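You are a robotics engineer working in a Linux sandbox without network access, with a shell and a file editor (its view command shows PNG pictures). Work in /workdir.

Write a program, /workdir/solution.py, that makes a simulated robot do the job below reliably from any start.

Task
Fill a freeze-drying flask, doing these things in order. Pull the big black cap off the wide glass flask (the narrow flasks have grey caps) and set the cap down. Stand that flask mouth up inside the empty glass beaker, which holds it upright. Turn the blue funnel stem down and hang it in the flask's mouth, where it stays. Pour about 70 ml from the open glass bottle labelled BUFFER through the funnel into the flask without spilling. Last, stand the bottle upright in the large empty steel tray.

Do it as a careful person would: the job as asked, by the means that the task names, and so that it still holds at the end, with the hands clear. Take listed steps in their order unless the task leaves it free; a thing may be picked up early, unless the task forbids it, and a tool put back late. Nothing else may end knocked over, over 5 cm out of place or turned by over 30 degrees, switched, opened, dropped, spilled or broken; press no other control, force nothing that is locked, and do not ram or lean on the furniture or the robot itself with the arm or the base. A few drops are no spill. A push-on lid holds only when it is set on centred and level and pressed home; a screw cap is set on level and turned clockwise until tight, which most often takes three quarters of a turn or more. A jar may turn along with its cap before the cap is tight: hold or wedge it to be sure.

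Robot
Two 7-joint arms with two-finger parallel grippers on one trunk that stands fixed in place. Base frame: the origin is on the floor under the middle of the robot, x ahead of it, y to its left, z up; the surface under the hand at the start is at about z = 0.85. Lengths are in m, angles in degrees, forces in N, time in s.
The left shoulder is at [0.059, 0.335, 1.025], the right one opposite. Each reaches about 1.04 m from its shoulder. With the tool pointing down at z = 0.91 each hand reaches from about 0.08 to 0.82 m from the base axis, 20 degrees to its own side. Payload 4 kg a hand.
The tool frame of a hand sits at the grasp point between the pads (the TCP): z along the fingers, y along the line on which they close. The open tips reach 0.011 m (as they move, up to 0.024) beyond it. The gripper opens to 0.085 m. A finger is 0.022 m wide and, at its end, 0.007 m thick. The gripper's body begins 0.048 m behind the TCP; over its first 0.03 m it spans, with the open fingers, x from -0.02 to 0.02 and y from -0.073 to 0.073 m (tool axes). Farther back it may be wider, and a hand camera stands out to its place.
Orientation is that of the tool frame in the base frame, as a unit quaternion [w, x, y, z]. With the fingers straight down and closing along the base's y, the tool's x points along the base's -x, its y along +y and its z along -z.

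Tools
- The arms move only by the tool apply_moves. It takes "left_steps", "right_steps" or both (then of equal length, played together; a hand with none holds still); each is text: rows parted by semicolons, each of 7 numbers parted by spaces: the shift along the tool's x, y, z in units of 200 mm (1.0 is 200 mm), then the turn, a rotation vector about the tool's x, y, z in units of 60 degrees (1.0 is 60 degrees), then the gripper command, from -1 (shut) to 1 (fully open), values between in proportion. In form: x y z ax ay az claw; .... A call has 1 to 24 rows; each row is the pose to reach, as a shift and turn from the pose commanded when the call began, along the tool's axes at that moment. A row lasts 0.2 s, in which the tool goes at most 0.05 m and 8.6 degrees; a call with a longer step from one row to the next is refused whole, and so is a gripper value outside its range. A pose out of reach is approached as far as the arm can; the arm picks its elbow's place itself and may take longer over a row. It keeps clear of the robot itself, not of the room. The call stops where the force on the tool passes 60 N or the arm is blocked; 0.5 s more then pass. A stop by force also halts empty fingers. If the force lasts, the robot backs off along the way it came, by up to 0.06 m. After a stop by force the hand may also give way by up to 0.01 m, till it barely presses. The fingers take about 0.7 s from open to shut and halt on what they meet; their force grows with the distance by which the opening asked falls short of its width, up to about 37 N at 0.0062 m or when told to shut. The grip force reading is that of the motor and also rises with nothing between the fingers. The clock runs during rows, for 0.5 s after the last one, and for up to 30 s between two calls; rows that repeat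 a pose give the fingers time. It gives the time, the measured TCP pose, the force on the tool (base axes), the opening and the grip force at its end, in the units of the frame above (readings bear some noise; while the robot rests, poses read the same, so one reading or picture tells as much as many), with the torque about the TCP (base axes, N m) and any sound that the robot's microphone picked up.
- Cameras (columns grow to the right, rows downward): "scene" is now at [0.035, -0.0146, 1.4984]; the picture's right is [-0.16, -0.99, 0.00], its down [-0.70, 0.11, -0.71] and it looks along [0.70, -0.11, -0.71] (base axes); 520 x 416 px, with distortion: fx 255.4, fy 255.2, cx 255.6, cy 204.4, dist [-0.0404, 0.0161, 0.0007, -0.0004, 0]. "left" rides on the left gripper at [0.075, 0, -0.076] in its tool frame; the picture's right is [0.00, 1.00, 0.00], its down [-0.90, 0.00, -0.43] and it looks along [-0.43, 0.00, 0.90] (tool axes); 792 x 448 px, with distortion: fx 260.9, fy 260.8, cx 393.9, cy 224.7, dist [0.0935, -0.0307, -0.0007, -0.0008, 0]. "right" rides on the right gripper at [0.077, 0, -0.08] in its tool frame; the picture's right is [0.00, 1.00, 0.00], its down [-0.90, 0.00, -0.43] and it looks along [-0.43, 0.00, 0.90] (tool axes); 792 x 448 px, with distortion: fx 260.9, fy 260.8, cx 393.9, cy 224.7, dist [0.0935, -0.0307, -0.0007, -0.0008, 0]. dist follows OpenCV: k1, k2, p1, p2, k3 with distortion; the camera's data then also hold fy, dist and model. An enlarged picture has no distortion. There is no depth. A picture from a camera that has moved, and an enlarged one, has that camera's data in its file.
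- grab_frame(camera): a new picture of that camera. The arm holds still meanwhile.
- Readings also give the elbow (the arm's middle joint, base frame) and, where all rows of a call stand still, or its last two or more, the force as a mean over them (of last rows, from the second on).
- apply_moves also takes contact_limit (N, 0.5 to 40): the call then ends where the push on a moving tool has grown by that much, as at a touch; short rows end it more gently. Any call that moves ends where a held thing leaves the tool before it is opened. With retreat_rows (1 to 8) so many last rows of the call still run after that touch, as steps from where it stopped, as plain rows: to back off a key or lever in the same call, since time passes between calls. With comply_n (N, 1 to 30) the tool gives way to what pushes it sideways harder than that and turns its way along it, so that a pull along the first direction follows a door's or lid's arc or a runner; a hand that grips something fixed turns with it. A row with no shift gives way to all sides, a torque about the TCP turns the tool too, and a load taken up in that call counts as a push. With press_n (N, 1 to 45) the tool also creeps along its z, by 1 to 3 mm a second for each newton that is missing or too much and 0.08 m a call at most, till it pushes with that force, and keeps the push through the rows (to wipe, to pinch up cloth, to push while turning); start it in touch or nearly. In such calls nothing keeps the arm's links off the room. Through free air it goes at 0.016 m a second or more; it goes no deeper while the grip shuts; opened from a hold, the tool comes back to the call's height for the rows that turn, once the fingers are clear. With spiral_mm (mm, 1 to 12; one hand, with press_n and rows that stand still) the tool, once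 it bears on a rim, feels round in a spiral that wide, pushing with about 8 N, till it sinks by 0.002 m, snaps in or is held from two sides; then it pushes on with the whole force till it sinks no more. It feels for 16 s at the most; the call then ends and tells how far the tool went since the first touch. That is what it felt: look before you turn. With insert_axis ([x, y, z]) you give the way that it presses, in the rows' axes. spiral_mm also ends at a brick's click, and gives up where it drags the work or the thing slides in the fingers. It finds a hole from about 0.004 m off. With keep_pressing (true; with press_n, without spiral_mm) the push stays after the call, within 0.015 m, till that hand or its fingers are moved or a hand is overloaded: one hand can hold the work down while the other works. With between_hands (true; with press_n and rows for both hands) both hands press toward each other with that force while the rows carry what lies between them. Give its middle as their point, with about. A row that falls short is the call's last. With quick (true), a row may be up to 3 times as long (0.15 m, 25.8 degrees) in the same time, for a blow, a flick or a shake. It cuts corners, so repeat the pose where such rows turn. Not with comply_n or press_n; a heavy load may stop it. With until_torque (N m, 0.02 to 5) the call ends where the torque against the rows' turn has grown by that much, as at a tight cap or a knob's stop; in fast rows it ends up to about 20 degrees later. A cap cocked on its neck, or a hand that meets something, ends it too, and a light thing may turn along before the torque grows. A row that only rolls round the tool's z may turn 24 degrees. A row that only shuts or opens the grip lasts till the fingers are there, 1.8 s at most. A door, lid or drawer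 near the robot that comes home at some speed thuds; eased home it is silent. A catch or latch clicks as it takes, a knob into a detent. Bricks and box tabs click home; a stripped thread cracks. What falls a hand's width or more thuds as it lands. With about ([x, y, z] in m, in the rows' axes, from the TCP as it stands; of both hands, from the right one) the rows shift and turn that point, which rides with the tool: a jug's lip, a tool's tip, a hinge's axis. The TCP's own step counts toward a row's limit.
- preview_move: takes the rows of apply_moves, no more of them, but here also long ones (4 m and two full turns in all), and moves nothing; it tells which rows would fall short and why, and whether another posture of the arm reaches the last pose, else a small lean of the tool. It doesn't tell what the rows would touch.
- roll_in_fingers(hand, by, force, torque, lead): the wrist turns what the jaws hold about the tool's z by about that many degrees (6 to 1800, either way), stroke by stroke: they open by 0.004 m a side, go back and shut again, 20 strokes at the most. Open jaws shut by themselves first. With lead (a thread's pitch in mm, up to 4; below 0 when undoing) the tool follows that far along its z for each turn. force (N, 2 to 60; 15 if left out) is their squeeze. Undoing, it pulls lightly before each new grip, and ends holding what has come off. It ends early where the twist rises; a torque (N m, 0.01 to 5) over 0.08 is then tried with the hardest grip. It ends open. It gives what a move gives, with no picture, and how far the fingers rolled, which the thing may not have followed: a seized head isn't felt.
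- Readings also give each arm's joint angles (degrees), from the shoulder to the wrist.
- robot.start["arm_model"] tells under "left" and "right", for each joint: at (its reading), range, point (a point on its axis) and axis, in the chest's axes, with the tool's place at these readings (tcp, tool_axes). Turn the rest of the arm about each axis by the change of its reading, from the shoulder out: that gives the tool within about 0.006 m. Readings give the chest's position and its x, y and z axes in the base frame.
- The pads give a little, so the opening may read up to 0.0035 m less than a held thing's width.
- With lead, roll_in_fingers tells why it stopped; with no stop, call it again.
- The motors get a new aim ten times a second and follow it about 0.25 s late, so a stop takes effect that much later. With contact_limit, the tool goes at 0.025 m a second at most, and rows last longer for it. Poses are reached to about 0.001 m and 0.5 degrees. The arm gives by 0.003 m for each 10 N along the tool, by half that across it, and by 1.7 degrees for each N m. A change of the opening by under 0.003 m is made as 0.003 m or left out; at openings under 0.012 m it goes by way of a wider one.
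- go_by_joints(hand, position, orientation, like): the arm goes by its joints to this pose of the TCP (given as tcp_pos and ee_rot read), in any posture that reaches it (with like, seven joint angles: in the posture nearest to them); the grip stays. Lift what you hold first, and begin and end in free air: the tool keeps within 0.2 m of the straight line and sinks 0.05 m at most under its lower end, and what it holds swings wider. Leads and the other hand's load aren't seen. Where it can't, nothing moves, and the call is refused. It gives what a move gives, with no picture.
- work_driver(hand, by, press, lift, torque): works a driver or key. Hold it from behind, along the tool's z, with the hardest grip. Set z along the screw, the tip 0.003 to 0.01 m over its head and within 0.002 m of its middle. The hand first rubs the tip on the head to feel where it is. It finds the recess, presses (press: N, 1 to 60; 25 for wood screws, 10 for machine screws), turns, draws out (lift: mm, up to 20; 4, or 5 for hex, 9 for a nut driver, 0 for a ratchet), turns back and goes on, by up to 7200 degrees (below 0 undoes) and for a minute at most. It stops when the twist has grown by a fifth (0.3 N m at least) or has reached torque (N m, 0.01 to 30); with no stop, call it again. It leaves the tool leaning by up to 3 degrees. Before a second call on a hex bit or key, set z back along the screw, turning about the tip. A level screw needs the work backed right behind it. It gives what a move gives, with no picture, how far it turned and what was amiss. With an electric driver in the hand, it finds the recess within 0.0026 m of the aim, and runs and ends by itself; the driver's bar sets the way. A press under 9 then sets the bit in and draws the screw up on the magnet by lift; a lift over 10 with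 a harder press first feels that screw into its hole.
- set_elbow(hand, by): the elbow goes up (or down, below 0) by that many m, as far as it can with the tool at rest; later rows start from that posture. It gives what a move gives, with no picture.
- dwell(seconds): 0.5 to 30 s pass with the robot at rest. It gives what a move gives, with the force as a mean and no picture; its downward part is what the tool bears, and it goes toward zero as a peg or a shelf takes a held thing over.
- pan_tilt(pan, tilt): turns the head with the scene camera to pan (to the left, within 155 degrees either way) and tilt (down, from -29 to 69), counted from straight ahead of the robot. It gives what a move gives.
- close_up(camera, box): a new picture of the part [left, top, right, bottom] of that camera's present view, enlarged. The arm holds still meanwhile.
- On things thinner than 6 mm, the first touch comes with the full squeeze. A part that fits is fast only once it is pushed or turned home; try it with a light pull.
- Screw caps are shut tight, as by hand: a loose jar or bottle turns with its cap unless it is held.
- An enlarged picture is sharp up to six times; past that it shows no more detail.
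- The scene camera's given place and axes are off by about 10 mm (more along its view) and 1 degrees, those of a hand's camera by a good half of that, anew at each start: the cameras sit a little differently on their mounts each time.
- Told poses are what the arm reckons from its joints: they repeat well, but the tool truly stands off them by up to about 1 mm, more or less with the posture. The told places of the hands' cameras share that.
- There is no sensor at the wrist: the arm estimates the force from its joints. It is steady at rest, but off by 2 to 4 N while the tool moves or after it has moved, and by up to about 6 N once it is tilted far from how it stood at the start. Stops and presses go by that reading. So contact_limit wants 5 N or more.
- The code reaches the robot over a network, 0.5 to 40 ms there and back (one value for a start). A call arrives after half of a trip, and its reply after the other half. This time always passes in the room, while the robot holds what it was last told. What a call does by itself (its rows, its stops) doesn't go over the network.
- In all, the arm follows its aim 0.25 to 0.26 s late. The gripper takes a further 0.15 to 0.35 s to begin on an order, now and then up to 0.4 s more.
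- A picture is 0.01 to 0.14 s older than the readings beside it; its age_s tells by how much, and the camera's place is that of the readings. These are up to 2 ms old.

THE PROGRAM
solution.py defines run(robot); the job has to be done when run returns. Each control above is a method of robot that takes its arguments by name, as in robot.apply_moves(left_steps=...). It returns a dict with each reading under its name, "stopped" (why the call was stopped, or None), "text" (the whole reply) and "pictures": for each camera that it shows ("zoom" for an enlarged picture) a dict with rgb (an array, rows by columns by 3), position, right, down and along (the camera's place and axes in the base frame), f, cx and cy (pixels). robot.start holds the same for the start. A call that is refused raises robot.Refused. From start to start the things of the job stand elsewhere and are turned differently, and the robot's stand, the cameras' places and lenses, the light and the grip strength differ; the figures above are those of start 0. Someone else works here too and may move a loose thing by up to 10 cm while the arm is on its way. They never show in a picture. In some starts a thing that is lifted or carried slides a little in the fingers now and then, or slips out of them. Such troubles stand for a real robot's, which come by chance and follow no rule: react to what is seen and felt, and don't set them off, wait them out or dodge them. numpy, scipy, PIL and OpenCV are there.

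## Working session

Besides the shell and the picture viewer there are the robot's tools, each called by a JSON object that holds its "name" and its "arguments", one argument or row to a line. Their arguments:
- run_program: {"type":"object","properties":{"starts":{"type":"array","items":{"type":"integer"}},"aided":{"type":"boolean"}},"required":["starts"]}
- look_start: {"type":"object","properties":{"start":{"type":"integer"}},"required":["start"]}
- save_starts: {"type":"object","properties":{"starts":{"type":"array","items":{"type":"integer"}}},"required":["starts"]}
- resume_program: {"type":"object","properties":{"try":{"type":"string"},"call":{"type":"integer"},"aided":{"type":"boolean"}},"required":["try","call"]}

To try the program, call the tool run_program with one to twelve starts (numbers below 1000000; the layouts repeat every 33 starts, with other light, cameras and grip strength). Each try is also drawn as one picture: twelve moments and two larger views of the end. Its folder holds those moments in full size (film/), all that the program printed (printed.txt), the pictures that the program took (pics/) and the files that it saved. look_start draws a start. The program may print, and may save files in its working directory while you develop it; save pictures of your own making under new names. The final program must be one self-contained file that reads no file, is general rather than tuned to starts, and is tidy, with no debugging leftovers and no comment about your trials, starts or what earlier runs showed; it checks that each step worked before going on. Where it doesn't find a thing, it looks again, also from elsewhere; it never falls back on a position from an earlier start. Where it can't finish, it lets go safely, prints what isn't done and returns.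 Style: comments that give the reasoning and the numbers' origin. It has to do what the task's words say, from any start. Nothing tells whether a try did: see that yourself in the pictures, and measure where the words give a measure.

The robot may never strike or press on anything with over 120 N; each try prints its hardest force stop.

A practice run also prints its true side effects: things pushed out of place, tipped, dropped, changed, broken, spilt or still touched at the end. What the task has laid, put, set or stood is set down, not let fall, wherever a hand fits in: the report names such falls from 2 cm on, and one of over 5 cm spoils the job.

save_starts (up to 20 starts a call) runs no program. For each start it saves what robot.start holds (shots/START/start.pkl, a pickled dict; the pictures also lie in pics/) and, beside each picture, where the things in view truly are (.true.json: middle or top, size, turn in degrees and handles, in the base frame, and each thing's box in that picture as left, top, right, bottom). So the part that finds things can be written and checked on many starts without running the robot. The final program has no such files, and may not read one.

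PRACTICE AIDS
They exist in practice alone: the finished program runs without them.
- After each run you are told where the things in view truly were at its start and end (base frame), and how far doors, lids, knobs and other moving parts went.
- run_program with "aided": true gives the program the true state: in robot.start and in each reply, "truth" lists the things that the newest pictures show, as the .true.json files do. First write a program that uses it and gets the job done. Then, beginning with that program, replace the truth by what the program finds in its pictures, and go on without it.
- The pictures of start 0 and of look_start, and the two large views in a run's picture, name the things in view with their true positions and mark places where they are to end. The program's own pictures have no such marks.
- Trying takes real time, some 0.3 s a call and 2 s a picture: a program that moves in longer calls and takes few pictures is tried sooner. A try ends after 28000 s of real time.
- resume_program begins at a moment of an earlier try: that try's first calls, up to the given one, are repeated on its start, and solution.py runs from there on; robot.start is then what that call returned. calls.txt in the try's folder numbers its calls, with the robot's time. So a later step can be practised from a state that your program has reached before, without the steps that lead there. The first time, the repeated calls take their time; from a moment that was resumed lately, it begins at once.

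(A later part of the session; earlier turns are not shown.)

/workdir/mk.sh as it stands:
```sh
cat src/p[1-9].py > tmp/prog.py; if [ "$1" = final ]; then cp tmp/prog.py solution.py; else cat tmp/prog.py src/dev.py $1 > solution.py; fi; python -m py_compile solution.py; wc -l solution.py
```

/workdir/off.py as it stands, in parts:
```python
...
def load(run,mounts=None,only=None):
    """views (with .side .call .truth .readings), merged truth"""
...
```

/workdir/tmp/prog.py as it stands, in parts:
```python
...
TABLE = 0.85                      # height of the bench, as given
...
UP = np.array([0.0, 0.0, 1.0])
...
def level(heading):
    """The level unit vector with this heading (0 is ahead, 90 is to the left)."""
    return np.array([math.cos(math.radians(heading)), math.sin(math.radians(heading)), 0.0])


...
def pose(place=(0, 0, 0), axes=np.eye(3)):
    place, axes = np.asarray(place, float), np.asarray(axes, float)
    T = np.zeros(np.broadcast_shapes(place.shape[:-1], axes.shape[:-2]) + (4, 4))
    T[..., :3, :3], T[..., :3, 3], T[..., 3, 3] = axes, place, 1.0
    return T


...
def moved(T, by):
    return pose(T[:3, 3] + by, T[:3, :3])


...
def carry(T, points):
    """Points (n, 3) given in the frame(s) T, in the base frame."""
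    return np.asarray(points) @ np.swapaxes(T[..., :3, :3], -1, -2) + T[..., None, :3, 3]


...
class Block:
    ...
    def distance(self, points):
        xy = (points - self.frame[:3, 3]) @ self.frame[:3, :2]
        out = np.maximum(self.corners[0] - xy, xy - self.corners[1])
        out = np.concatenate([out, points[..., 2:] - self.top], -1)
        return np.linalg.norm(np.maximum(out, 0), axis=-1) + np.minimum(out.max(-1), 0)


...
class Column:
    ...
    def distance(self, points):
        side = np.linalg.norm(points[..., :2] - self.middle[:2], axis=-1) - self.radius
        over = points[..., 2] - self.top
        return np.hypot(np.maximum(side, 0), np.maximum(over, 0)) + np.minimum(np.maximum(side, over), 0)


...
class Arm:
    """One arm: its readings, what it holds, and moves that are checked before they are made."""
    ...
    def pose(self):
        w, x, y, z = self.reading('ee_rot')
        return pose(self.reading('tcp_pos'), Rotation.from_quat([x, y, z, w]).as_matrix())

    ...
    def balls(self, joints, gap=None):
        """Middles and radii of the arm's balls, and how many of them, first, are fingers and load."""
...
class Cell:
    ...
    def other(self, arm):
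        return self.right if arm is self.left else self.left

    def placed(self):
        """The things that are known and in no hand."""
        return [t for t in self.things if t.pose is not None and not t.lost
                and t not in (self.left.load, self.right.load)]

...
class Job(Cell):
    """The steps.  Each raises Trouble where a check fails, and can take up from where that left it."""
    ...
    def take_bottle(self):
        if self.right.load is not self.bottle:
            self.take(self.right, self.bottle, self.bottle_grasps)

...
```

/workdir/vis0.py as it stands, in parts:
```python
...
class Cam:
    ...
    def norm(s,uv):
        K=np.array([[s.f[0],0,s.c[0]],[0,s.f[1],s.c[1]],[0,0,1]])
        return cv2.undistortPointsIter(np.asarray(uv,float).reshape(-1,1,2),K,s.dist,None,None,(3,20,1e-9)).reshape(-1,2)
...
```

{"name": "run_program", "arguments": {
  "starts": [204,205,206,207,208,210,211,212,213,214,216,217],
  "aided": true
}}

```text
start 204: the program ran to its end; ended at 585 s after 277 calls; force stops 0; side effects: none; picture: runs/021_start204/film.png
truly, at the start (base frame, m): wide glass flask middle [0.81, 0.07, 0.885], turned -116.0 degrees; lab beaker middle [0.59, -0.207, 0.897], turned -95.0 degrees; funnel middle [0.476, 0.17, 0.912], turned 95.0 degrees; lab bottle middle [0.508, -0.395, 0.918], turned -111.0 degrees; steel instrument tray top [0.43, -0.195, 0.851], turned 61.0 degrees; steel instrument tray middle [0.43, -0.195, 0.861], turned 61.0 degrees; cap middle [0.68, -0.37, 0.863], turned -90.0 degrees
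truly, at the end (base frame, m): wide glass flask middle [0.59, -0.206, 0.914], turned 94.0 degrees; lab beaker middle [0.59, -0.205, 0.897], turned -96.0 degrees; funnel middle [0.592, -0.214, 0.966], turned -67.0 degrees; lab bottle middle [0.429, -0.196, 0.919], turned -46.0 degrees; steel instrument tray top [0.43, -0.195, 0.851], turned 61.0 degrees
truly, parts that move: valve knob turns from 0 (shut) to 180 (open) degrees: -0 at the start, -0 to -0 on the way, -0 at the end; front carton flap turns from 0 (shut) to 180 (open) degrees: 104 at the start, 104 to 104 on the way, 104 at the end; back carton flap turns from 0 (shut) to 180 (open) degrees: 104 at the start, 104 to 104 on the way, 104 at the end; freeze dryer door turns from 0 (shut) to 115 (open) degrees: 0 at the start, 0 to 0 on the way, 0 at the end; valve knob turns from 0 (shut) to 180 (open) degrees: -0 at the start, -0 to -0 on the way, -0 at the end; valve knob turns from 0 (shut) to 180 (open) degrees: 0 at the start, 0 to 0 on the way, 0 at the end; cool key slides from 0 (shut) to 2 (open) mm: -0 at the start, -0 to -0 on the way, -0 at the end; freeze dryer power switch turns from 11 (shut) to -11 (open) degrees: 11 at the start, 11 to 11 on the way, 11 at the end
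Trouble: the funnel is not where it was @108.
  [117 hunt funnel None]  STOPPED 172 apply_moves stopped in row 4 (right hand): the held thing left the tool; the commanded pose is now the measured one
Trouble: the bottle slipped out of the right hand @173.
  [182 hunt bottle None]236:25 239:46 242:65 245:70 Done; the flask holds about 70 ml.
real 889 cpu 58 calls 272 refused 5

start 205: the program ran to its end; ended at 513 s after 240 calls; force stops 0; side effects: none; picture: runs/021_start205/film.png
truly, at the start (base frame, m): wide glass flask middle [0.81, 0.07, 0.885], turned -116.0 degrees; lab beaker middle [0.493, -0.057, 0.897], turned -174.0 degrees; funnel middle [0.528, 0.063, 0.912], turned 2.0 degrees; lab bottle middle [0.488, -0.427, 0.918], turned 98.0 degrees; steel instrument tray top [0.492, -0.233, 0.851], turned 14.0 degrees; steel instrument tray middle [0.492, -0.233, 0.861], turned 14.0 degrees
truly, at the end (base frame, m): wide glass flask middle [0.49, -0.056, 0.914], turned 95.0 degrees; lab beaker middle [0.493, -0.056, 0.897], turned -174.0 degrees; funnel middle [0.494, -0.048, 0.965], turned 57.0 degrees; lab bottle middle [0.493, -0.233, 0.919], turned 119.0 degrees; steel instrument tray top [0.492, -0.233, 0.851], turned 14.0 degrees
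truly, parts that move: valve knob turns from 0 (shut) to 180 (open) degrees: -0 at the start, -0 to -0 on the way, -0 at the end; front carton flap turns from 0 (shut) to 180 (open) degrees: 104 at the start, 104 to 104 on the way, 104 at the end; back carton flap turns from 0 (shut) to 180 (open) degrees: 104 at the start, 104 to 104 on the way, 104 at the end; freeze dryer door turns from 0 (shut) to 115 (open) degrees: 0 at the start, 0 to 0 on the way, 0 at the end; valve knob turns from 0 (shut) to 180 (open) degrees: -0 at the start, -0 to -0 on the way, -0 at the end; valve knob turns from 0 (shut) to 180 (open) degrees: 0 at the start, 0 to 0 on the way, 0 at the end; cool key slides from 0 (shut) to 2 (open) mm: -0 at the start, -0 to -0 on the way, -0 at the end; freeze dryer power switch turns from 11 (shut) to -11 (open) degrees: 11 at the start, 11 to 11 on the way, 11 at the end
200:29 203:57 206:56 209:61 212:67 215:70 Done; the flask holds about 70 ml.
real 883 cpu 57 calls 239 refused 1

start 206: the program ran to its end; ended at 491 s after 239 calls; force stops 0; side effects: none; picture: runs/021_start206/film.png
truly, at the start (base frame, m): wide glass flask middle [0.76, 0.07, 0.885], turned -116.0 degrees; lab beaker middle [0.391, -0.028, 0.897], turned 146.0 degrees; funnel middle [0.429, 0.298, 0.912], turned -128.0 degrees; lab bottle middle [0.517, -0.207, 0.918], turned 59.0 degrees; steel instrument tray top [0.384, -0.407, 0.851], turned 127.0 degrees; long-port rubber valve middle [0.713, 0.174, 0.869], turned -170.0 degrees; white tabbed stopper middle [0.718, 0.281, 0.865], turned 115.0 degrees; valve knob middle [0.734, 0.132, 0.869], turned to -0.0 degrees (shut 0.0, open 180.0); white tabbed stopper middle [0.713, 0.302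, 0.862], turned -10.0 degrees; white tabbed stopper middle [0.706, 0.327, 0.863], turned 53.0 degrees; white tabbed stopper middle [0.738, 0.285, 0.863], turned 72.0 degrees; white tabbed stopper middle [0.726, 0.32, 0.863], turned -11.0 degrees; white tabbed stopper middle [0.734, 0.304, 0.863], turned -8.0 degrees; small zip bag middle [0.741, 0.299, 0.86]; white tabbed stopper middle [0.734, 0.337, 0.863], turned 75.0 degrees
truly, at the end (base frame, m): wide glass flask middle [0.39, -0.024, 0.914], turned 79.0 degrees; lab beaker middle [0.391, -0.026, 0.897], turned 146.0 degrees; funnel middle [0.399, -0.021, 0.966], turned 28.0 degrees; lab bottle middle [0.384, -0.408, 0.919], turned 46.0 degrees; steel instrument tray top [0.384, -0.407, 0.851], turned 127.0 degrees; steel instrument tray middle [0.384, -0.407, 0.861], turned 127.0 degrees
truly, parts that move: valve knob turns from 0 (shut) to 180 (open) degrees: -0 at the start, -0 to -0 on the way, -0 at the end; front carton flap turns from 0 (shut) to 180 (open) degrees: 104 at the start, 104 to 104 on the way, 104 at the end; back carton flap turns from 0 (shut) to 180 (open) degrees: 104 at the start, 104 to 104 on the way, 104 at the end; freeze dryer door turns from 0 (shut) to 115 (open) degrees: 0 at the start, 0 to 0 on the way, 0 at the end; valve knob turns from 0 (shut) to 180 (open) degrees: -0 at the start, -0 to -0 on the way, -0 at the end; valve knob turns from 0 (shut) to 180 (open) degrees: 0 at the start, 0 to 0 on the way, 0 at the end
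200:41 203:61 206:67 209:69 Done; the flask holds about 69 ml.
real 852 cpu 51 calls 233 refused 6

start 207: the program ran to its end; ended at 485 s after 233 calls; force stops 0; side effects: none; picture: runs/021_start207/film.png
truly, at the start (base frame, m): wide glass flask middle [0.76, 0.02, 0.885], turned -116.0 degrees; lab beaker middle [0.377, 0.044, 0.897], turned -4.0 degrees; funnel middle [0.53, 0.165, 0.912], turned 139.0 degrees; lab bottle middle [0.526, -0.452, 0.918], turned 121.0 degrees; steel instrument tray top [0.39, -0.205, 0.851], turned 85.0 degrees; steel instrument tray middle [0.39, -0.205, 0.861], turned 85.0 degrees; cap middle [0.63, -0.42, 0.863], turned -90.0 degrees
truly, at the end (base frame, m): wide glass flask middle [0.375, 0.043, 0.914], turned 96.0 degrees; lab beaker middle [0.374, 0.043, 0.897], turned -4.0 degrees; funnel middle [0.38, 0.05, 0.966], turned 56.0 degrees; lab bottle middle [0.39, -0.206, 0.919], turned -179.0 degrees; steel instrument tray top [0.39, -0.205, 0.851], turned 85.0 degrees
truly, parts that move: valve knob turns from 0 (shut) to 180 (open) degrees: -0 at the start, -0 to -0 on the way, -0 at the end; front carton flap turns from 0 (shut) to 180 (open) degrees: 104 at the start, 104 to 104 on the way, 104 at the end; back carton flap turns from 0 (shut) to 180 (open) degrees: 104 at the start, 104 to 104 on the way, 104 at the end; valve knob turns from 0 (shut) to 180 (open) degrees: -0 at the start, -0 to -0 on the way, -0 at the end; valve knob turns from 0 (shut) to 180 (open) degrees: 0 at the start, 0 to 0 on the way, 0 at the end; freeze dryer door turns from 0 (shut) to 115 (open) degrees: 0 at the start, 0 to 0 on the way, 0 at the end; cool key slides from 0 (shut) to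 2 (open) mm: -0 at the start, -0 to -0 on the way, -0 at the end; freeze dryer power switch turns from 11 (shut) to -11 (open) degrees: 11 at the start, 11 to 11 on the way, 11 at the end
198:41 201:60 204:66 207:73 Done; the flask holds about 73 ml.
real 864 cpu 55 calls 229 refused 4

start 208: the program ran to its end; ended at 507 s after 236 calls; force stops 0; side effects: none; picture: runs/021_start208/film.png
truly, at the start (base frame, m): wide glass flask middle [0.81, 0.07, 0.885], turned -116.0 degrees; lab beaker middle [0.441, 0.14, 0.897], turned -4.0 degrees; funnel middle [0.503, 0.337, 0.912], turned 21.0 degrees; lab bottle middle [0.625, -0.454, 0.918], turned -91.0 degrees; steel instrument tray top [0.477, -0.319, 0.851], turned -79.0 degrees; steel instrument tray middle [0.477, -0.319, 0.861], turned -79.0 degrees; long-port rubber valve middle [0.763, 0.174, 0.869], turned -170.0 degrees; valve knob middle [0.784, 0.132, 0.869], turned to -0.0 degrees (shut 0.0, open 180.0); white tabbed stopper middle [0.768, 0.281, 0.865], turned 115.0 degrees
truly, at the end (base frame, m): wide glass flask middle [0.442, 0.142, 0.914], turned 96.0 degrees; lab beaker middle [0.441, 0.141, 0.897], turned -4.0 degrees; funnel middle [0.439, 0.15, 0.966], turned 100.0 degrees; lab bottle middle [0.478, -0.317, 0.919], turned -105.0 degrees
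truly, parts that move: valve knob turns from 0 (shut) to 180 (open) degrees: -0 at the start, -0 to -0 on the way, -0 at the end; front carton flap turns from 0 (shut) to 180 (open) degrees: 104 at the start, 104 to 104 on the way, 104 at the end; back carton flap turns from 0 (shut) to 180 (open) degrees: 104 at the start, 104 to 104 on the way, 104 at the end; freeze dryer door turns from 0 (shut) to 115 (open) degrees: 0 at the start, 0 to 0 on the way, 0 at the end; valve knob turns from 0 (shut) to 180 (open) degrees: -0 at the start, -0 to -0 on the way, -0 at the end; valve knob turns from 0 (shut) to 180 (open) degrees: 0 at the start, 0 to 0 on the way, 0 at the end; cool key slides from 0 (shut) to 2 (open) mm: -0 at the start, -0 to -0 on the way, -0 at the end; freeze dryer power switch turns from 11 (shut) to -11 (open) degrees: 11 at the start, 11 to 11 on the way, 11 at the end
198:25 201:54 204:60 207:65 210:70 Done; the flask holds about 70 ml.
real 873 cpu 51 calls 234 refused 2

start 210: the program ran to its end; ended at 558 s after 262 calls; force stops 0; side effects: none; picture: runs/021_start210/film.png
truly, at the start (base frame, m): wide glass flask middle [0.81, 0.07, 0.885], turned -116.0 degrees; lab beaker middle [0.521, 0.097, 0.897], turned 7.0 degrees; funnel middle [0.454, 0.443, 0.912], turned -127.0 degrees; lab bottle middle [0.529, -0.392, 0.918], turned -160.0 degrees; steel instrument tray top [0.528, -0.195, 0.851], turned -66.0 degrees; steel instrument tray middle [0.528, -0.195, 0.861], turned -66.0 degrees
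truly, at the end (base frame, m): wide glass flask middle [0.522, 0.098, 0.914], turned 96.0 degrees; lab beaker middle [0.521, 0.097, 0.897], turned 7.0 degrees; funnel middle [0.53, 0.097, 0.965], turned -7.0 degrees; lab bottle middle [0.527, -0.193, 0.919], turned -125.0 degrees; steel instrument tray top [0.528, -0.195, 0.851], turned -66.0 degrees
truly, parts that move: valve knob turns from 0 (shut) to 180 (open) degrees: -0 at the start, -0 to -0 on the way, -0 at the end; back carton flap turns from 0 (shut) to 180 (open) degrees: 104 at the start, 104 to 104 on the way, 104 at the end; freeze dryer door turns from 0 (shut) to 115 (open) degrees: 0 at the start, 0 to 0 on the way, 0 at the end; valve knob turns from 0 (shut) to 180 (open) degrees: -0 at the start, -0 to -0 on the way, -0 at the end; valve knob turns from 0 (shut) to 180 (open) degrees: 0 at the start, 0 to 0 on the way, 0 at the end; first manifold knob turns from 0 (shut) to 180 (open) degrees: 0 at the start, 0 to 0 on the way, 0 at the end; second manifold knob turns from 0 (shut) to 180 (open) degrees: 0 at the start, 0 to 0 on the way, 0 at the end; cool key slides from 0 (shut) to 2 (open) mm: -0 at the start, -0 to -0 on the way, -0 at the end
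Trouble: the funnel is not where it was @105.
  [116 hunt funnel None]223:28 226:47 229:58 232:62 235:68 Done; the flask holds about 68 ml.
real 914 cpu 55 calls 261 refused 1

start 211: the program ran to its end; ended at 531 s after 242 calls; force stops 0; side effects: none; picture: runs/021_start211/film.png
truly, at the start (base frame, m): wide glass flask middle [0.76, 0.02, 0.885], turned -116.0 degrees; lab beaker middle [0.438, 0.095, 0.897], turned -2.0 degrees; funnel middle [0.375, 0.268, 0.912], turned 149.0 degrees; lab bottle middle [0.531, -0.061, 0.918], turned 155.0 degrees; steel instrument tray top [0.367, -0.138, 0.851], turned 80.0 degrees; steel instrument tray middle [0.367, -0.138, 0.861], turned 80.0 degrees; cap middle [0.63, -0.42, 0.863], turned -90.0 degrees
truly, at the end (base frame, m): wide glass flask middle [0.439, 0.096, 0.914], turned 96.0 degrees; lab beaker middle [0.438, 0.096, 0.897], turned -2.0 degrees; funnel middle [0.441, 0.104, 0.965], turned 78.0 degrees; lab bottle middle [0.367, -0.138, 0.919], turned 170.0 degrees; steel instrument tray top [0.367, -0.138, 0.851], turned 80.0 degrees
truly, parts that move: valve knob turns from 0 (shut) to 180 (open) degrees: -0 at the start, -0 to -0 on the way, -0 at the end; valve knob turns from 0 (shut) to 180 (open) degrees: 0 at the start, 0 to 0 on the way, 0 at the end; valve knob turns from 0 (shut) to 180 (open) degrees: -0 at the start, -0 to -0 on the way, -0 at the end; freeze dryer door turns from 0 (shut) to 115 (open) degrees: 0 at the start, 0 to 0 on the way, 0 at the end; first manifold knob turns from 0 (shut) to 180 (open) degrees: 0 at the start, 0 to 0 on the way, 0 at the end; front carton flap turns from 0 (shut) to 180 (open) degrees: 104 at the start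, 104 to 104 on the way, 104 at the end
202:23 205:42 208:63 211:67 214:68 Done; the flask holds about 68 ml.
real 939 cpu 76 calls 236 refused 6

start 212: the program ran to its end; ended at 490 s after 237 calls; force stops 0; side effects: none; picture: runs/021_start212/film.png
truly, at the start (base frame, m): wide glass flask middle [0.76, 0.07, 0.885], turned -116.0 degrees; lab beaker middle [0.397, 0.141, 0.897], turned -27.0 degrees; funnel middle [0.535, 0.319, 0.912], turned -107.0 degrees; lab bottle middle [0.59, -0.46, 0.918], turned 119.0 degrees; steel instrument tray top [0.372, -0.134, 0.851], turned -91.0 degrees; steel instrument tray middle [0.372, -0.134, 0.861], turned -91.0 degrees; long-port rubber valve middle [0.713, 0.174, 0.869], turned -170.0 degrees; white tabbed stopper middle [0.718, 0.281, 0.865], turned 115.0 degrees; valve knob middle [0.734, 0.132, 0.869], turned to -0.0 degrees (shut 0.0, open 180.0); white tabbed stopper middle [0.713, 0.302, 0.862], turned -10.0 degrees; white tabbed stopper middle [0.706, 0.327, 0.863], turned 53.0 degrees; white tabbed stopper middle [0.738, 0.285, 0.863], turned 72.0 degrees; white tabbed stopper middle [0.726, 0.32, 0.863], turned -11.0 degrees; white tabbed stopper middle [0.734, 0.304, 0.863], turned -8.0 degrees; small zip bag middle [0.741, 0.299, 0.86]; white tabbed stopper middle [0.734, 0.337, 0.863], turned 75.0 degrees
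truly, at the end (base frame, m): wide glass flask middle [0.4, 0.138, 0.914], turned 96.0 degrees; lab beaker middle [0.399, 0.139, 0.897], turned -27.0 degrees; funnel middle [0.408, 0.145, 0.966], turned 48.0 degrees; lab bottle middle [0.372, -0.136, 0.919], turned 179.0 degrees; steel instrument tray top [0.372, -0.134, 0.851], turned -91.0 degrees
truly, parts that move: valve knob turns from 0 (shut) to 180 (open) degrees: -0 at the start, -0 to -0 on the way, -0 at the end; front carton flap turns from 0 (shut) to 180 (open) degrees: 104 at the start, 104 to 104 on the way, 104 at the end; back carton flap turns from 0 (shut) to 180 (open) degrees: 104 at the start, 104 to 104 on the way, 104 at the end; freeze dryer door turns from 0 (shut) to 115 (open) degrees: 0 at the start, 0 to 0 on the way, 0 at the end; valve knob turns from 0 (shut) to 180 (open) degrees: -0 at the start, -0 to -0 on the way, -0 at the end; valve knob turns from 0 (shut) to 180 (open) degrees: 0 at the start, 0 to 0 on the way, 0 at the end; cool key slides from 0 (shut) to 2 (open) mm: -0 at the start, -0 to -0 on the way, -0 at the end; freeze dryer power switch turns from 11 (shut) to -11 (open) degrees: 11 at the start, 11 to 11 on the way, 11 at the end
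202:33 205:56 208:67 211:71 Done; the flask holds about 71 ml.
real 846 cpu 54 calls 235 refused 2

start 213: the program ran to its end; ended at 536 s after 247 calls; force stops 0; side effects: none; picture: runs/021_start213/film.png
truly, at the start (base frame, m): wide glass flask middle [0.76, 0.12, 0.885], turned -116.0 degrees; lab beaker middle [0.352, -0.065, 0.897], turned -55.0 degrees; funnel middle [0.479, 0.453, 0.912], turned 158.0 degrees; lab bottle middle [0.744, -0.265, 0.918], turned 97.0 degrees; steel instrument tray top [0.403, -0.326, 0.851], turned 0.0 degrees; steel instrument tray middle [0.403, -0.326, 0.861], turned 0.0 degrees; long-port rubber valve middle [0.713, 0.224, 0.869], turned -170.0 degrees; valve knob middle [0.734, 0.182, 0.869], turned to -0.0 degrees (shut 0.0, open 180.0); white tabbed stopper middle [0.718, 0.331, 0.865], turned 115.0 degrees
truly, at the end (base frame, m): wide glass flask middle [0.351, -0.064, 0.914], turned 94.0 degrees; lab beaker middle [0.351, -0.063, 0.897], turned -56.0 degrees; funnel middle [0.35, -0.056, 0.965], turned 98.0 degrees; lab bottle middle [0.403, -0.326, 0.919], turned -173.0 degrees; steel instrument tray top [0.403, -0.326, 0.851], turned 0.0 degrees; steel instrument tray middle [0.403, -0.326, 0.861], turned 0.0 degrees
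truly, parts that move: valve knob turns from 0 (shut) to 180 (open) degrees: -0 at the start, -0 to -0 on the way, -0 at the end; front carton flap turns from 0 (shut) to 180 (open) degrees: 104 at the start, 104 to 104 on the way, 104 at the end; back carton flap turns from 0 (shut) to 180 (open) degrees: 104 at the start, 104 to 104 on the way, 104 at the end; freeze dryer door turns from 0 (shut) to 115 (open) degrees: 0 at the start, 0 to 0 on the way, 0 at the end; valve knob turns from 0 (shut) to 180 (open) degrees: -0 at the start, -0 to -0 on the way, -0 at the end; valve knob turns from 0 (shut) to 180 (open) degrees: 0 at the start, 0 to 0 on the way, 0 at the end; freeze dryer power switch turns from 11 (shut) to -11 (open) degrees: 11 at the start, 11 to 11 on the way, 11 at the end; cool key slides from 0 (shut) to 2 (open) mm: -0 at the start, -0 to -0 on the way, -0 at the end
204:24 207:53 210:62 213:66 216:69 Done; the flask holds about 69 ml.
real 860 cpu 53 calls 245 refused 2

start 214: the program ran to its end; ended at 549 s after 259 calls; force stops 0; side effects: none; picture: runs/021_start214/film.png
truly, at the start (base frame, m): wide glass flask middle [0.76, 0.02, 0.885], turned -116.0 degrees; lab beaker middle [0.384, 0.096, 0.897], turned -170.0 degrees; funnel middle [0.481, 0.403, 0.912], turned 3.0 degrees; lab bottle middle [0.547, -0.338, 0.918], turned 86.0 degrees; steel instrument tray top [0.386, -0.37, 0.851], turned -96.0 degrees; steel instrument tray middle [0.386, -0.37, 0.861], turned -96.0 degrees; cap middle [0.63, -0.42, 0.863], turned -90.0 degrees
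truly, at the end (base frame, m): wide glass flask middle [0.384, 0.098, 0.914], turned 96.0 degrees; lab beaker middle [0.385, 0.098, 0.897], turned -170.0 degrees; funnel middle [0.382, 0.106, 0.965], turned 101.0 degrees; lab bottle middle [0.386, -0.369, 0.919], turned 97.0 degrees; steel instrument tray middle [0.386, -0.37, 0.861], turned -95.0 degrees
truly, parts that move: valve knob turns from 0 (shut) to 180 (open) degrees: -0 at the start, -0 to -0 on the way, -0 at the end; back carton flap turns from 0 (shut) to 180 (open) degrees: 104 at the start, 104 to 104 on the way, 104 at the end; valve knob turns from 0 (shut) to 180 (open) degrees: -0 at the start, -0 to -0 on the way, -0 at the end; valve knob turns from 0 (shut) to 180 (open) degrees: 0 at the start, 0 to 0 on the way, 0 at the end; freeze dryer door turns from 0 (shut) to 115 (open) degrees: 0 at the start, 0 to 0 on the way, 0 at the end; front carton flap turns from 0 (shut) to 180 (open) degrees: 104 at the start, 104 to 104 on the way, 104 at the end; cool key slides from 0 (shut) to 2 (open) mm: -0 at the start, -0 to -0 on the way, -0 at the end; freeze dryer power switch turns from 11 (shut) to -11 (open) degrees: 11 at the start, 11 to 11 on the way, 11 at the end
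  STOPPED 61 apply_moves stopped in row 4 (right hand): the held thing left the tool; the commanded pose is now the measured one
  heard 61 thud
Trouble: the black cap slipped out of the right hand @62.
  [70 hunt black cap None]221:32 224:58 227:67 230:67 233:72 Done; the flask holds about 72 ml.
real 926 cpu 60 calls 257 refused 2

start 216: the program ran to its end; ended at 498 s after 236 calls; force stops 0; side effects: none; picture: runs/021_start216/film.png
truly, at the start (base frame, m): wide glass flask middle [0.76, 0.02, 0.885], turned -116.0 degrees; lab beaker middle [0.417, -0.099, 0.897], turned -66.0 degrees; funnel middle [0.406, 0.364, 0.912], turned 38.0 degrees; lab bottle middle [0.446, -0.253, 0.918], turned -22.0 degrees; steel instrument tray top [0.408, -0.447, 0.851], turned 86.0 degrees; long-port rubber valve middle [0.713, 0.124, 0.869], turned -170.0 degrees; white tabbed stopper middle [0.713, 0.252, 0.862], turned -10.0 degrees; white tabbed stopper middle [0.718, 0.231, 0.865], turned 115.0 degrees; white tabbed stopper middle [0.706, 0.277, 0.863], turned 53.0 degrees; white tabbed stopper middle [0.726, 0.27, 0.863], turned -11.0 degrees; white tabbed stopper middle [0.738, 0.235, 0.863], turned 72.0 degrees; white tabbed stopper middle [0.734, 0.254, 0.863], turned -8.0 degrees; valve knob middle [0.734, 0.082, 0.869], turned to -0.0 degrees (shut 0.0, open 180.0); small zip bag middle [0.741, 0.249, 0.86]; white tabbed stopper middle [0.734, 0.287, 0.863], turned 75.0 degrees
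truly, at the end (base frame, m): wide glass flask middle [0.418, -0.1, 0.914], turned 64.0 degrees; lab beaker middle [0.417, -0.099, 0.897], turned -66.0 degrees; funnel middle [0.414, -0.092, 0.966], turned 111.0 degrees; lab bottle middle [0.409, -0.45, 0.919], turned -34.0 degrees; steel instrument tray top [0.408, -0.447, 0.851], turned 86.0 degrees; steel instrument tray middle [0.408, -0.447, 0.861], turned 86.0 degrees
truly, parts that move: valve knob turns from 0 (shut) to 180 (open) degrees: -0 at the start, -0 to -0 on the way, -0 at the end; front carton flap turns from 0 (shut) to 180 (open) degrees: 104 at the start, 104 to 104 on the way, 104 at the end; back carton flap turns from 0 (shut) to 180 (open) degrees: 104 at the start, 104 to 104 on the way, 104 at the end; valve knob turns from 0 (shut) to 180 (open) degrees: -0 at the start, -0 to -0 on the way, -0 at the end; valve knob turns from 0 (shut) to 180 (open) degrees: 0 at the start, 0 to 0 on the way, 0 at the end; freeze dryer door turns from 0 (shut) to 115 (open) degrees: 0 at the start, 0 to 0 on the way, 0 at the end; freeze dryer power switch turns from 11 (shut) to -11 (open) degrees: 11 at the start, 11 to 11 on the way, 11 at the end; cool key slides from 0 (shut) to 2 (open) mm: -0 at the start, -0 to -0 on the way, -0 at the end
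199:30 202:57 205:63 208:63 211:69 Done; the flask holds about 69 ml.
real 869 cpu 53 calls 235 refused 1

start 217: the program ran to its end; ended at 537 s after 244 calls; force stops 0; side effects: none; picture: runs/021_start217/film.png
truly, at the start (base frame, m): wide glass flask middle [0.76, 0.07, 0.885], turned -116.0 degrees; lab beaker middle [0.436, 0.091, 0.897], turned 147.0 degrees; funnel middle [0.519, 0.242, 0.912], turned -12.0 degrees; lab bottle middle [0.536, -0.183, 0.918], turned 16.0 degrees; steel instrument tray top [0.366, -0.102, 0.851], turned 109.0 degrees; steel instrument tray middle [0.366, -0.102, 0.861], turned 109.0 degrees
truly, at the end (base frame, m): wide glass flask middle [0.436, 0.094, 0.914], turned 95.0 degrees; lab beaker middle [0.437, 0.092, 0.897], turned 147.0 degrees; funnel middle [0.431, 0.101, 0.966], turned 111.0 degrees; lab bottle middle [0.366, -0.101, 0.919], turned 47.0 degrees; steel instrument tray top [0.366, -0.102, 0.851], turned 109.0 degrees
truly, parts that move: valve knob turns from 0 (shut) to 180 (open) degrees: -0 at the start, -0 to -0 on the way, -0 at the end; freeze dryer door turns from 0 (shut) to 115 (open) degrees: 0 at the start, 0 to 0 on the way, 0 at the end; valve knob turns from 0 (shut) to 180 (open) degrees: -0 at the start, -0 to -0 on the way, -0 at the end; valve knob turns from 0 (shut) to 180 (open) degrees: 0 at the start, 0 to 0 on the way, 0 at the end
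198:23 201:44 204:60 207:64 210:65 213:70 Done; the flask holds about 70 ml.
real 942 cpu 73 calls 239 refused 5
```

```bash
cd /workdir && python show.py 021_start214 58 92 | grep -v "FUNNEL\|BEAKER\|BOTTLE" | cut -c1-130; python show.py 021_start204 169 174 | cut -c1-130; python - <<'E'
from off import *
for run,name,rng in (('021_start204','lab bottle',(165,182)),('020_start103','lab bottle',(150,166)),('020_start131','lab bottle',(158,173)),('021_start214','black flask cap',(57,95))):
    L=pickle.load(open(f'runs/{run}/log.pkl','rb')); last=None
    for i,e in enumerate(L,1):
        for t in e['reply'].get('truth') or []:
            if t['name']==name and 'centre' in t and rng[0]<=i<=rng[1] and (s:=(np.round(t['centre'],3).tolist(),t.get('tilt')))!=last: last=s; print(run,i,s)
E
```

```text
58 apply r t141 [ 0.48  -0.075  1.274] g0.0353 F [ 3 -2 -4]  
59 go_by r t150 [ 0.745 -0.113  1.081] g0.0353 F [-1 -1  0]  
61 apply r t152 [ 0.745 -0.113  0.982] g0.0179 F [ 0 -1 -2] stopped in row 4 (right hand): the held  thud
62 dwell r t154 [ 0.745 -0.113  0.982] g0.0000 F [ 0  0 -2]  
63 go_by l t160 [0.3  0.56 1.22] g0.0581 F [-7 -4 -2]  
64 apply r t161 [ 0.744 -0.113  1.04 ] g0.0000 F [-1  0 -1]  
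65 apply r t163 [ 0.744 -0.113  1.039] g0.0851 F [ 0  0 -1]  
66 go_by r t166 [ 0.663 -0.254  1.096] g0.0851 F [ 0  0 -3]  
68 go_by r t172 [ 0.644 -0.113  1.13 ] g0.0851 F [ 0 -1 -2]  
   f34 CAP fit<settle<<genexp [67, 69] s [0.61] c [2.] d [ 2.2  1.7 -2.5] 1.7° err [-1.2  0.8 -2.5]
70 go_by r t176 [ 0.299 -0.56   1.22 ] g0.0851 F [ 1  0 -2]  
71 go_by r t180 [ 0.698 -0.135  1.043] g0.0851 F [ 0  0 -1]  
72 apply r t181 [ 0.698 -0.135  1.044] g0.0851 F [ 0  0 -1]  
   f50 CAP fit<settle<find [73] s [0.63] c [1.] d [ 0.1 -0.3  0. ] 0.0° err [-1.1  0.5 -2.5]
   f51 CAP fit<settle<<genexp [73] s [0.63] c [1.] d [-1.3 -0.5 -0. ] 0.0° err [-0.5  0.3 -2.5]
74 apply r t183 [ 0.73  -0.121  0.949] g0.0851 F [ 0 -1 -2]  
   f58 CAP fit<settle<find [75] s [0.65] c [1.] d [ 0.7 -0.  -0. ] 0.0° err [-0.4  0.5 -2.5]
   f59 CAP fit<settle<<genexp [75] s [0.65] c [1.] d [-1. -0. -0.] 0.0° err [-0.1  0.5 -2.5]
76 apply r t187 [ 0.756 -0.11   0.874] g0.0851 F [0 0 0]  
77 apply r t189 [ 0.755 -0.11   0.874] g0.0692 F [ 0  0 -2]  
78 apply r t190 [ 0.756 -0.111  0.904] g0.0692 F [ 1 -1 -2]  
   f66 CAP fit<<genexp<best_of [79] s [0.51] c [0.5] d [ 0.9  0.4 -0.3] 0.8° err [ 0.9  0.8 -2.9]
   f67 CAP fit<<genexp<best_of [79] s [0.69] c [0.5] d [0.3 0.  1. ] 0.2° err [-0.4  0.2 -1.3]
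   f68 CAP fit<<genexp<best_of [79] s [0.66] c [0.4] d [-0.3 -0.3  6.3] 3.5° err [-1.6 -0.4  4.1]
80 apply r t192 [ 0.755 -0.111  1.045] g0.0692 F [-1  0 -2]  
   f69 CAP fit<<genexp<best_of [81] s [0.5] c [0.5] d [ 1.1  0.3 -1.1] 0.5° err [ 0.9  0.5 -2.9]
   f70 CAP fit<<genexp<best_of [81] s [0.7] c [0.5] d [ 0.2 -0.1 -0.1] 0.1° err [-0.7 -0.2 -1.8]
   f71 CAP fit<<genexp<best_of [81] s [0.69] c [0.4] d [-0.6 -0.5  5.2] 2.4° err [-2.2 -1.   3.7]
82 go_by r t196 [ 0.744 -0.114  1.055] g0.0692 F [-1  1 -2]  
84 apply r t198 [ 0.744 -0.113  0.956] g0.0692 F [0 0 0]  
85 apply r t200 [ 0.745 -0.113  0.899] g0.0692 F [-1 -2 -3]  
86 apply r t203 [ 0.745 -0.113  0.874] g0.0692 F [ 0  0 -1] stopped in row 9 (right hand): the force 
87 dwell r t204 [ 0.745 -0.112  0.874] g0.0692 F [ 0  0 -1]  
88 apply r t206 [ 0.745 -0.112  0.874] g0.0851 F [ 1  1 -2]  
89 apply r t207 [ 0.727 -0.121  0.962] g0.0851 F [ 1 -1 -1]  
   f75 CAP fit<settle<find [90] s [0.62] c [1.] d [-0.4  0.1 -0.5] 0.0° err [-0.7  0.3 -0.5]
   f76 CAP fit<settle<<genexp [90] s [0.63] c [1.] d [-0.3  0.2 -0.5] 0.0° err [-0.7  0.4 -0.5]
91 go_by l t214 [0.48 0.05 1.14] g0.0581 F [-6 -2 -2]  
92 apply r t215 [ 0.727 -0.121  1.043] g0.0851 F [ 1  1 -4]  
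169 apply r t364 [ 0.506 -0.399  0.913] g0.0689 F [-4  4  0]  
170 apply r t365 [ 0.506 -0.399  0.942] g0.0689 F [-2  4 -4]  
   f175 BOTTLE fit<<genexp<best_of [171] s [0.33 0.32] c [1.  0.5] d [-0.6 -1.  -1.3] 1.5° err [-1.2 -1.3 -1.8]
   f176 BOTTLE fit<<genexp<best_of [171] s [0.68 0.35] c [1.  0.6] d [ 0.4  0.7 -0.7] 0.1° err [-0.5 -0.1 -0.7]
   f177 BOTTLE fit<<genexp<best_of [171] s [0.67 0.42] c [1.  0.6] d [ 1.8  2.  -1.3] 7.3° err [ 0.6  0.4 -0.8]
172 apply r t366 [ 0.505 -0.399  1.028] g0.0011 F [-1  2 -1] stopped in row 4 (right hand): the held  
173 dwell r t368 [ 0.505 -0.4    1.027] g0.0000 F [-2  2 -1]  
174 apply r t369 [ 0.505 -0.4    1.047] g0.0000 F [-4  2  0]  
021_start204 165 ([0.508, -0.395, 0.918], 0)
021_start204 170 ([0.508, -0.395, 0.947], 0)
021_start204 172 ([0.509, -0.395, 0.918], 0)
020_start103 150 ([0.528, -0.133, 0.918], 0)
020_start103 153 ([0.529, -0.133, 0.948], 0)
020_start103 155 ([0.528, -0.137, 0.918], 0)
020_start131 158 ([0.524, -0.228, 0.918], 0)
020_start131 161 ([0.524, -0.228, 0.948], 0)
020_start131 163 ([0.533, -0.224, 0.918], 0)
021_start214 57 ([0.481, -0.028, 1.222], 44)
021_start214 58 ([0.48, -0.062, 1.259], 44)
021_start214 59 ([0.745, -0.112, 1.062], 4)
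021_start214 61 ([0.756, -0.11, 0.881], 0)
021_start214 78 ([0.757, -0.11, 0.911], 0)
021_start214 80 ([0.757, -0.11, 1.052], 0)
021_start214 82 ([0.746, -0.113, 1.062], 2)
021_start214 84 ([0.745, -0.113, 0.963], 2)
021_start214 85 ([0.746, -0.112, 0.906], 2)
021_start214 86 ([0.746, -0.112, 0.881], 0)
```

```bash
cd /workdir && cat > mkfault.py <<'E'
"""python mkfault.py 0:AGJ 1:BHE ... -> tmp/fault.py (development only)"""
import sys,pickle
plan={}
for a in sys.argv[1:]:
    n,f=a.split(':'); s=pickle.load(open(f'shots/{n}/start.pkl','rb')); plan[str([round(v,3) for v in s['left_tcp_pos']+s['right_tcp_pos']])]=f
open('tmp/fault.py','w').write(f'_PLAN={plan!r}\n'+'''
_F=set(); _R=np.random.default_rng(5)
_ji=Job.__init__
def _jinit(self,robot):
    global _R
    _ji(self,robot); s=robot.start; _F.update(_PLAN.get(str([round(v,3) for v in list(s['left_tcp_pos'])+list(s['right_tcp_pos'])]),'')); print('faults',sorted(_F)); _R=np.random.default_rng(int(s['left_tcp_pos'][0]*1e4))
Job.__init__=_jinit
_rows=Arm.rows
def _frows(self,poses,**o):
    c=self.cell; t=self.load; z0=self.pose[2,3]; z1=poses[-1][2,3]; f=None
    if t is not None and t is not c.other(self).load and abs(z1-z0)>.04:
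        low=lambda T:(carry(T@self.hold,t.shape.balls[:,:3])[:,2]-t.shape.balls[:,3]).min()-TABLE
        for k,(thing,side,up,h) in dict(A=(c.flask,'left',1,.09),a=(c.flask,'left',1,.14),B=(c.flask,'right',0,.06),C=(c.flask,'right',0,.13),D=(c.funnel,'right',0,.14),d=(c.funnel,'right',0,.09),E=(c.bottle,'right',0,.09),F=(c.funnel,'left',1,.12)).items():
            if k in _F and t is thing and self.side==side and (z1>z0)==bool(up) and min(low(self.pose),low(poses[-1]))<h<max(low(self.pose),low(poses[-1])): f=k; break
    if f is None: return _rows(self,poses,**o)
    _F.discard(f); n=1+int(np.argmin([abs(low(T)-h) for T in poses])); _rows(self,poses[:n],**o); print(f'  <fault {f} @{len(_LOG)}>',end='')
    self.load=None; self.opening=min(self.gap+.02,.085); _rows(self,[self.pose]*5); self.opening=0.0; self.load=t
    return _rows(self,[self.pose]*3)
Arm.rows=_frows
def _mislead(name,key,who,main):
    f=getattr(Job,name)
    def g(self,*a):
        if key in _F:
            _F.discard(key); ts=[getattr(self,w) for w in who]; t=ts[0]
            if key=='I': self.take_bottle()
            for k in range(200):
                d=level(_R.uniform(0,360))*_R.uniform(.05,.1); p=t.place+d
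                if p[0]>.34 and all(np.linalg.norm((o.place-p)[:2])>min(o.shape.radius,.09)+min(t.shape.radius,.09)+.02 for o in self.placed() if o not in ts) and min(b.distance(p+UP*.02) for b in self.furniture+([self.clutter] if t is not self.flask else []))>t.shape.radius+.01: break
            for t in ts: t.pose=moved(t.pose,d)
            print(f'  <fault {key} {d.round(3)} @{len(_LOG)}>',end='')
        return f(self,*a)
    setattr(Job,name,g)
for _a in (('stand_flask','G',['beaker']),('hang_funnel','H',['beaker','flask']),('pour','I',['beaker','flask','funnel']),('take_bottle','J',['bottle']),('put_bottle','K',['tray']),('pull_cap','L',['flask'])): _mislead(*_a,0)
''')
E
python mkfault.py 0:AGJ 1:BHE 2:CIK 3:DLJ 4:aGK 5:dIE 6:AHJ 7:FGE && sh mk.sh tmp/fault.py
```

```text
2000 solution.py
```

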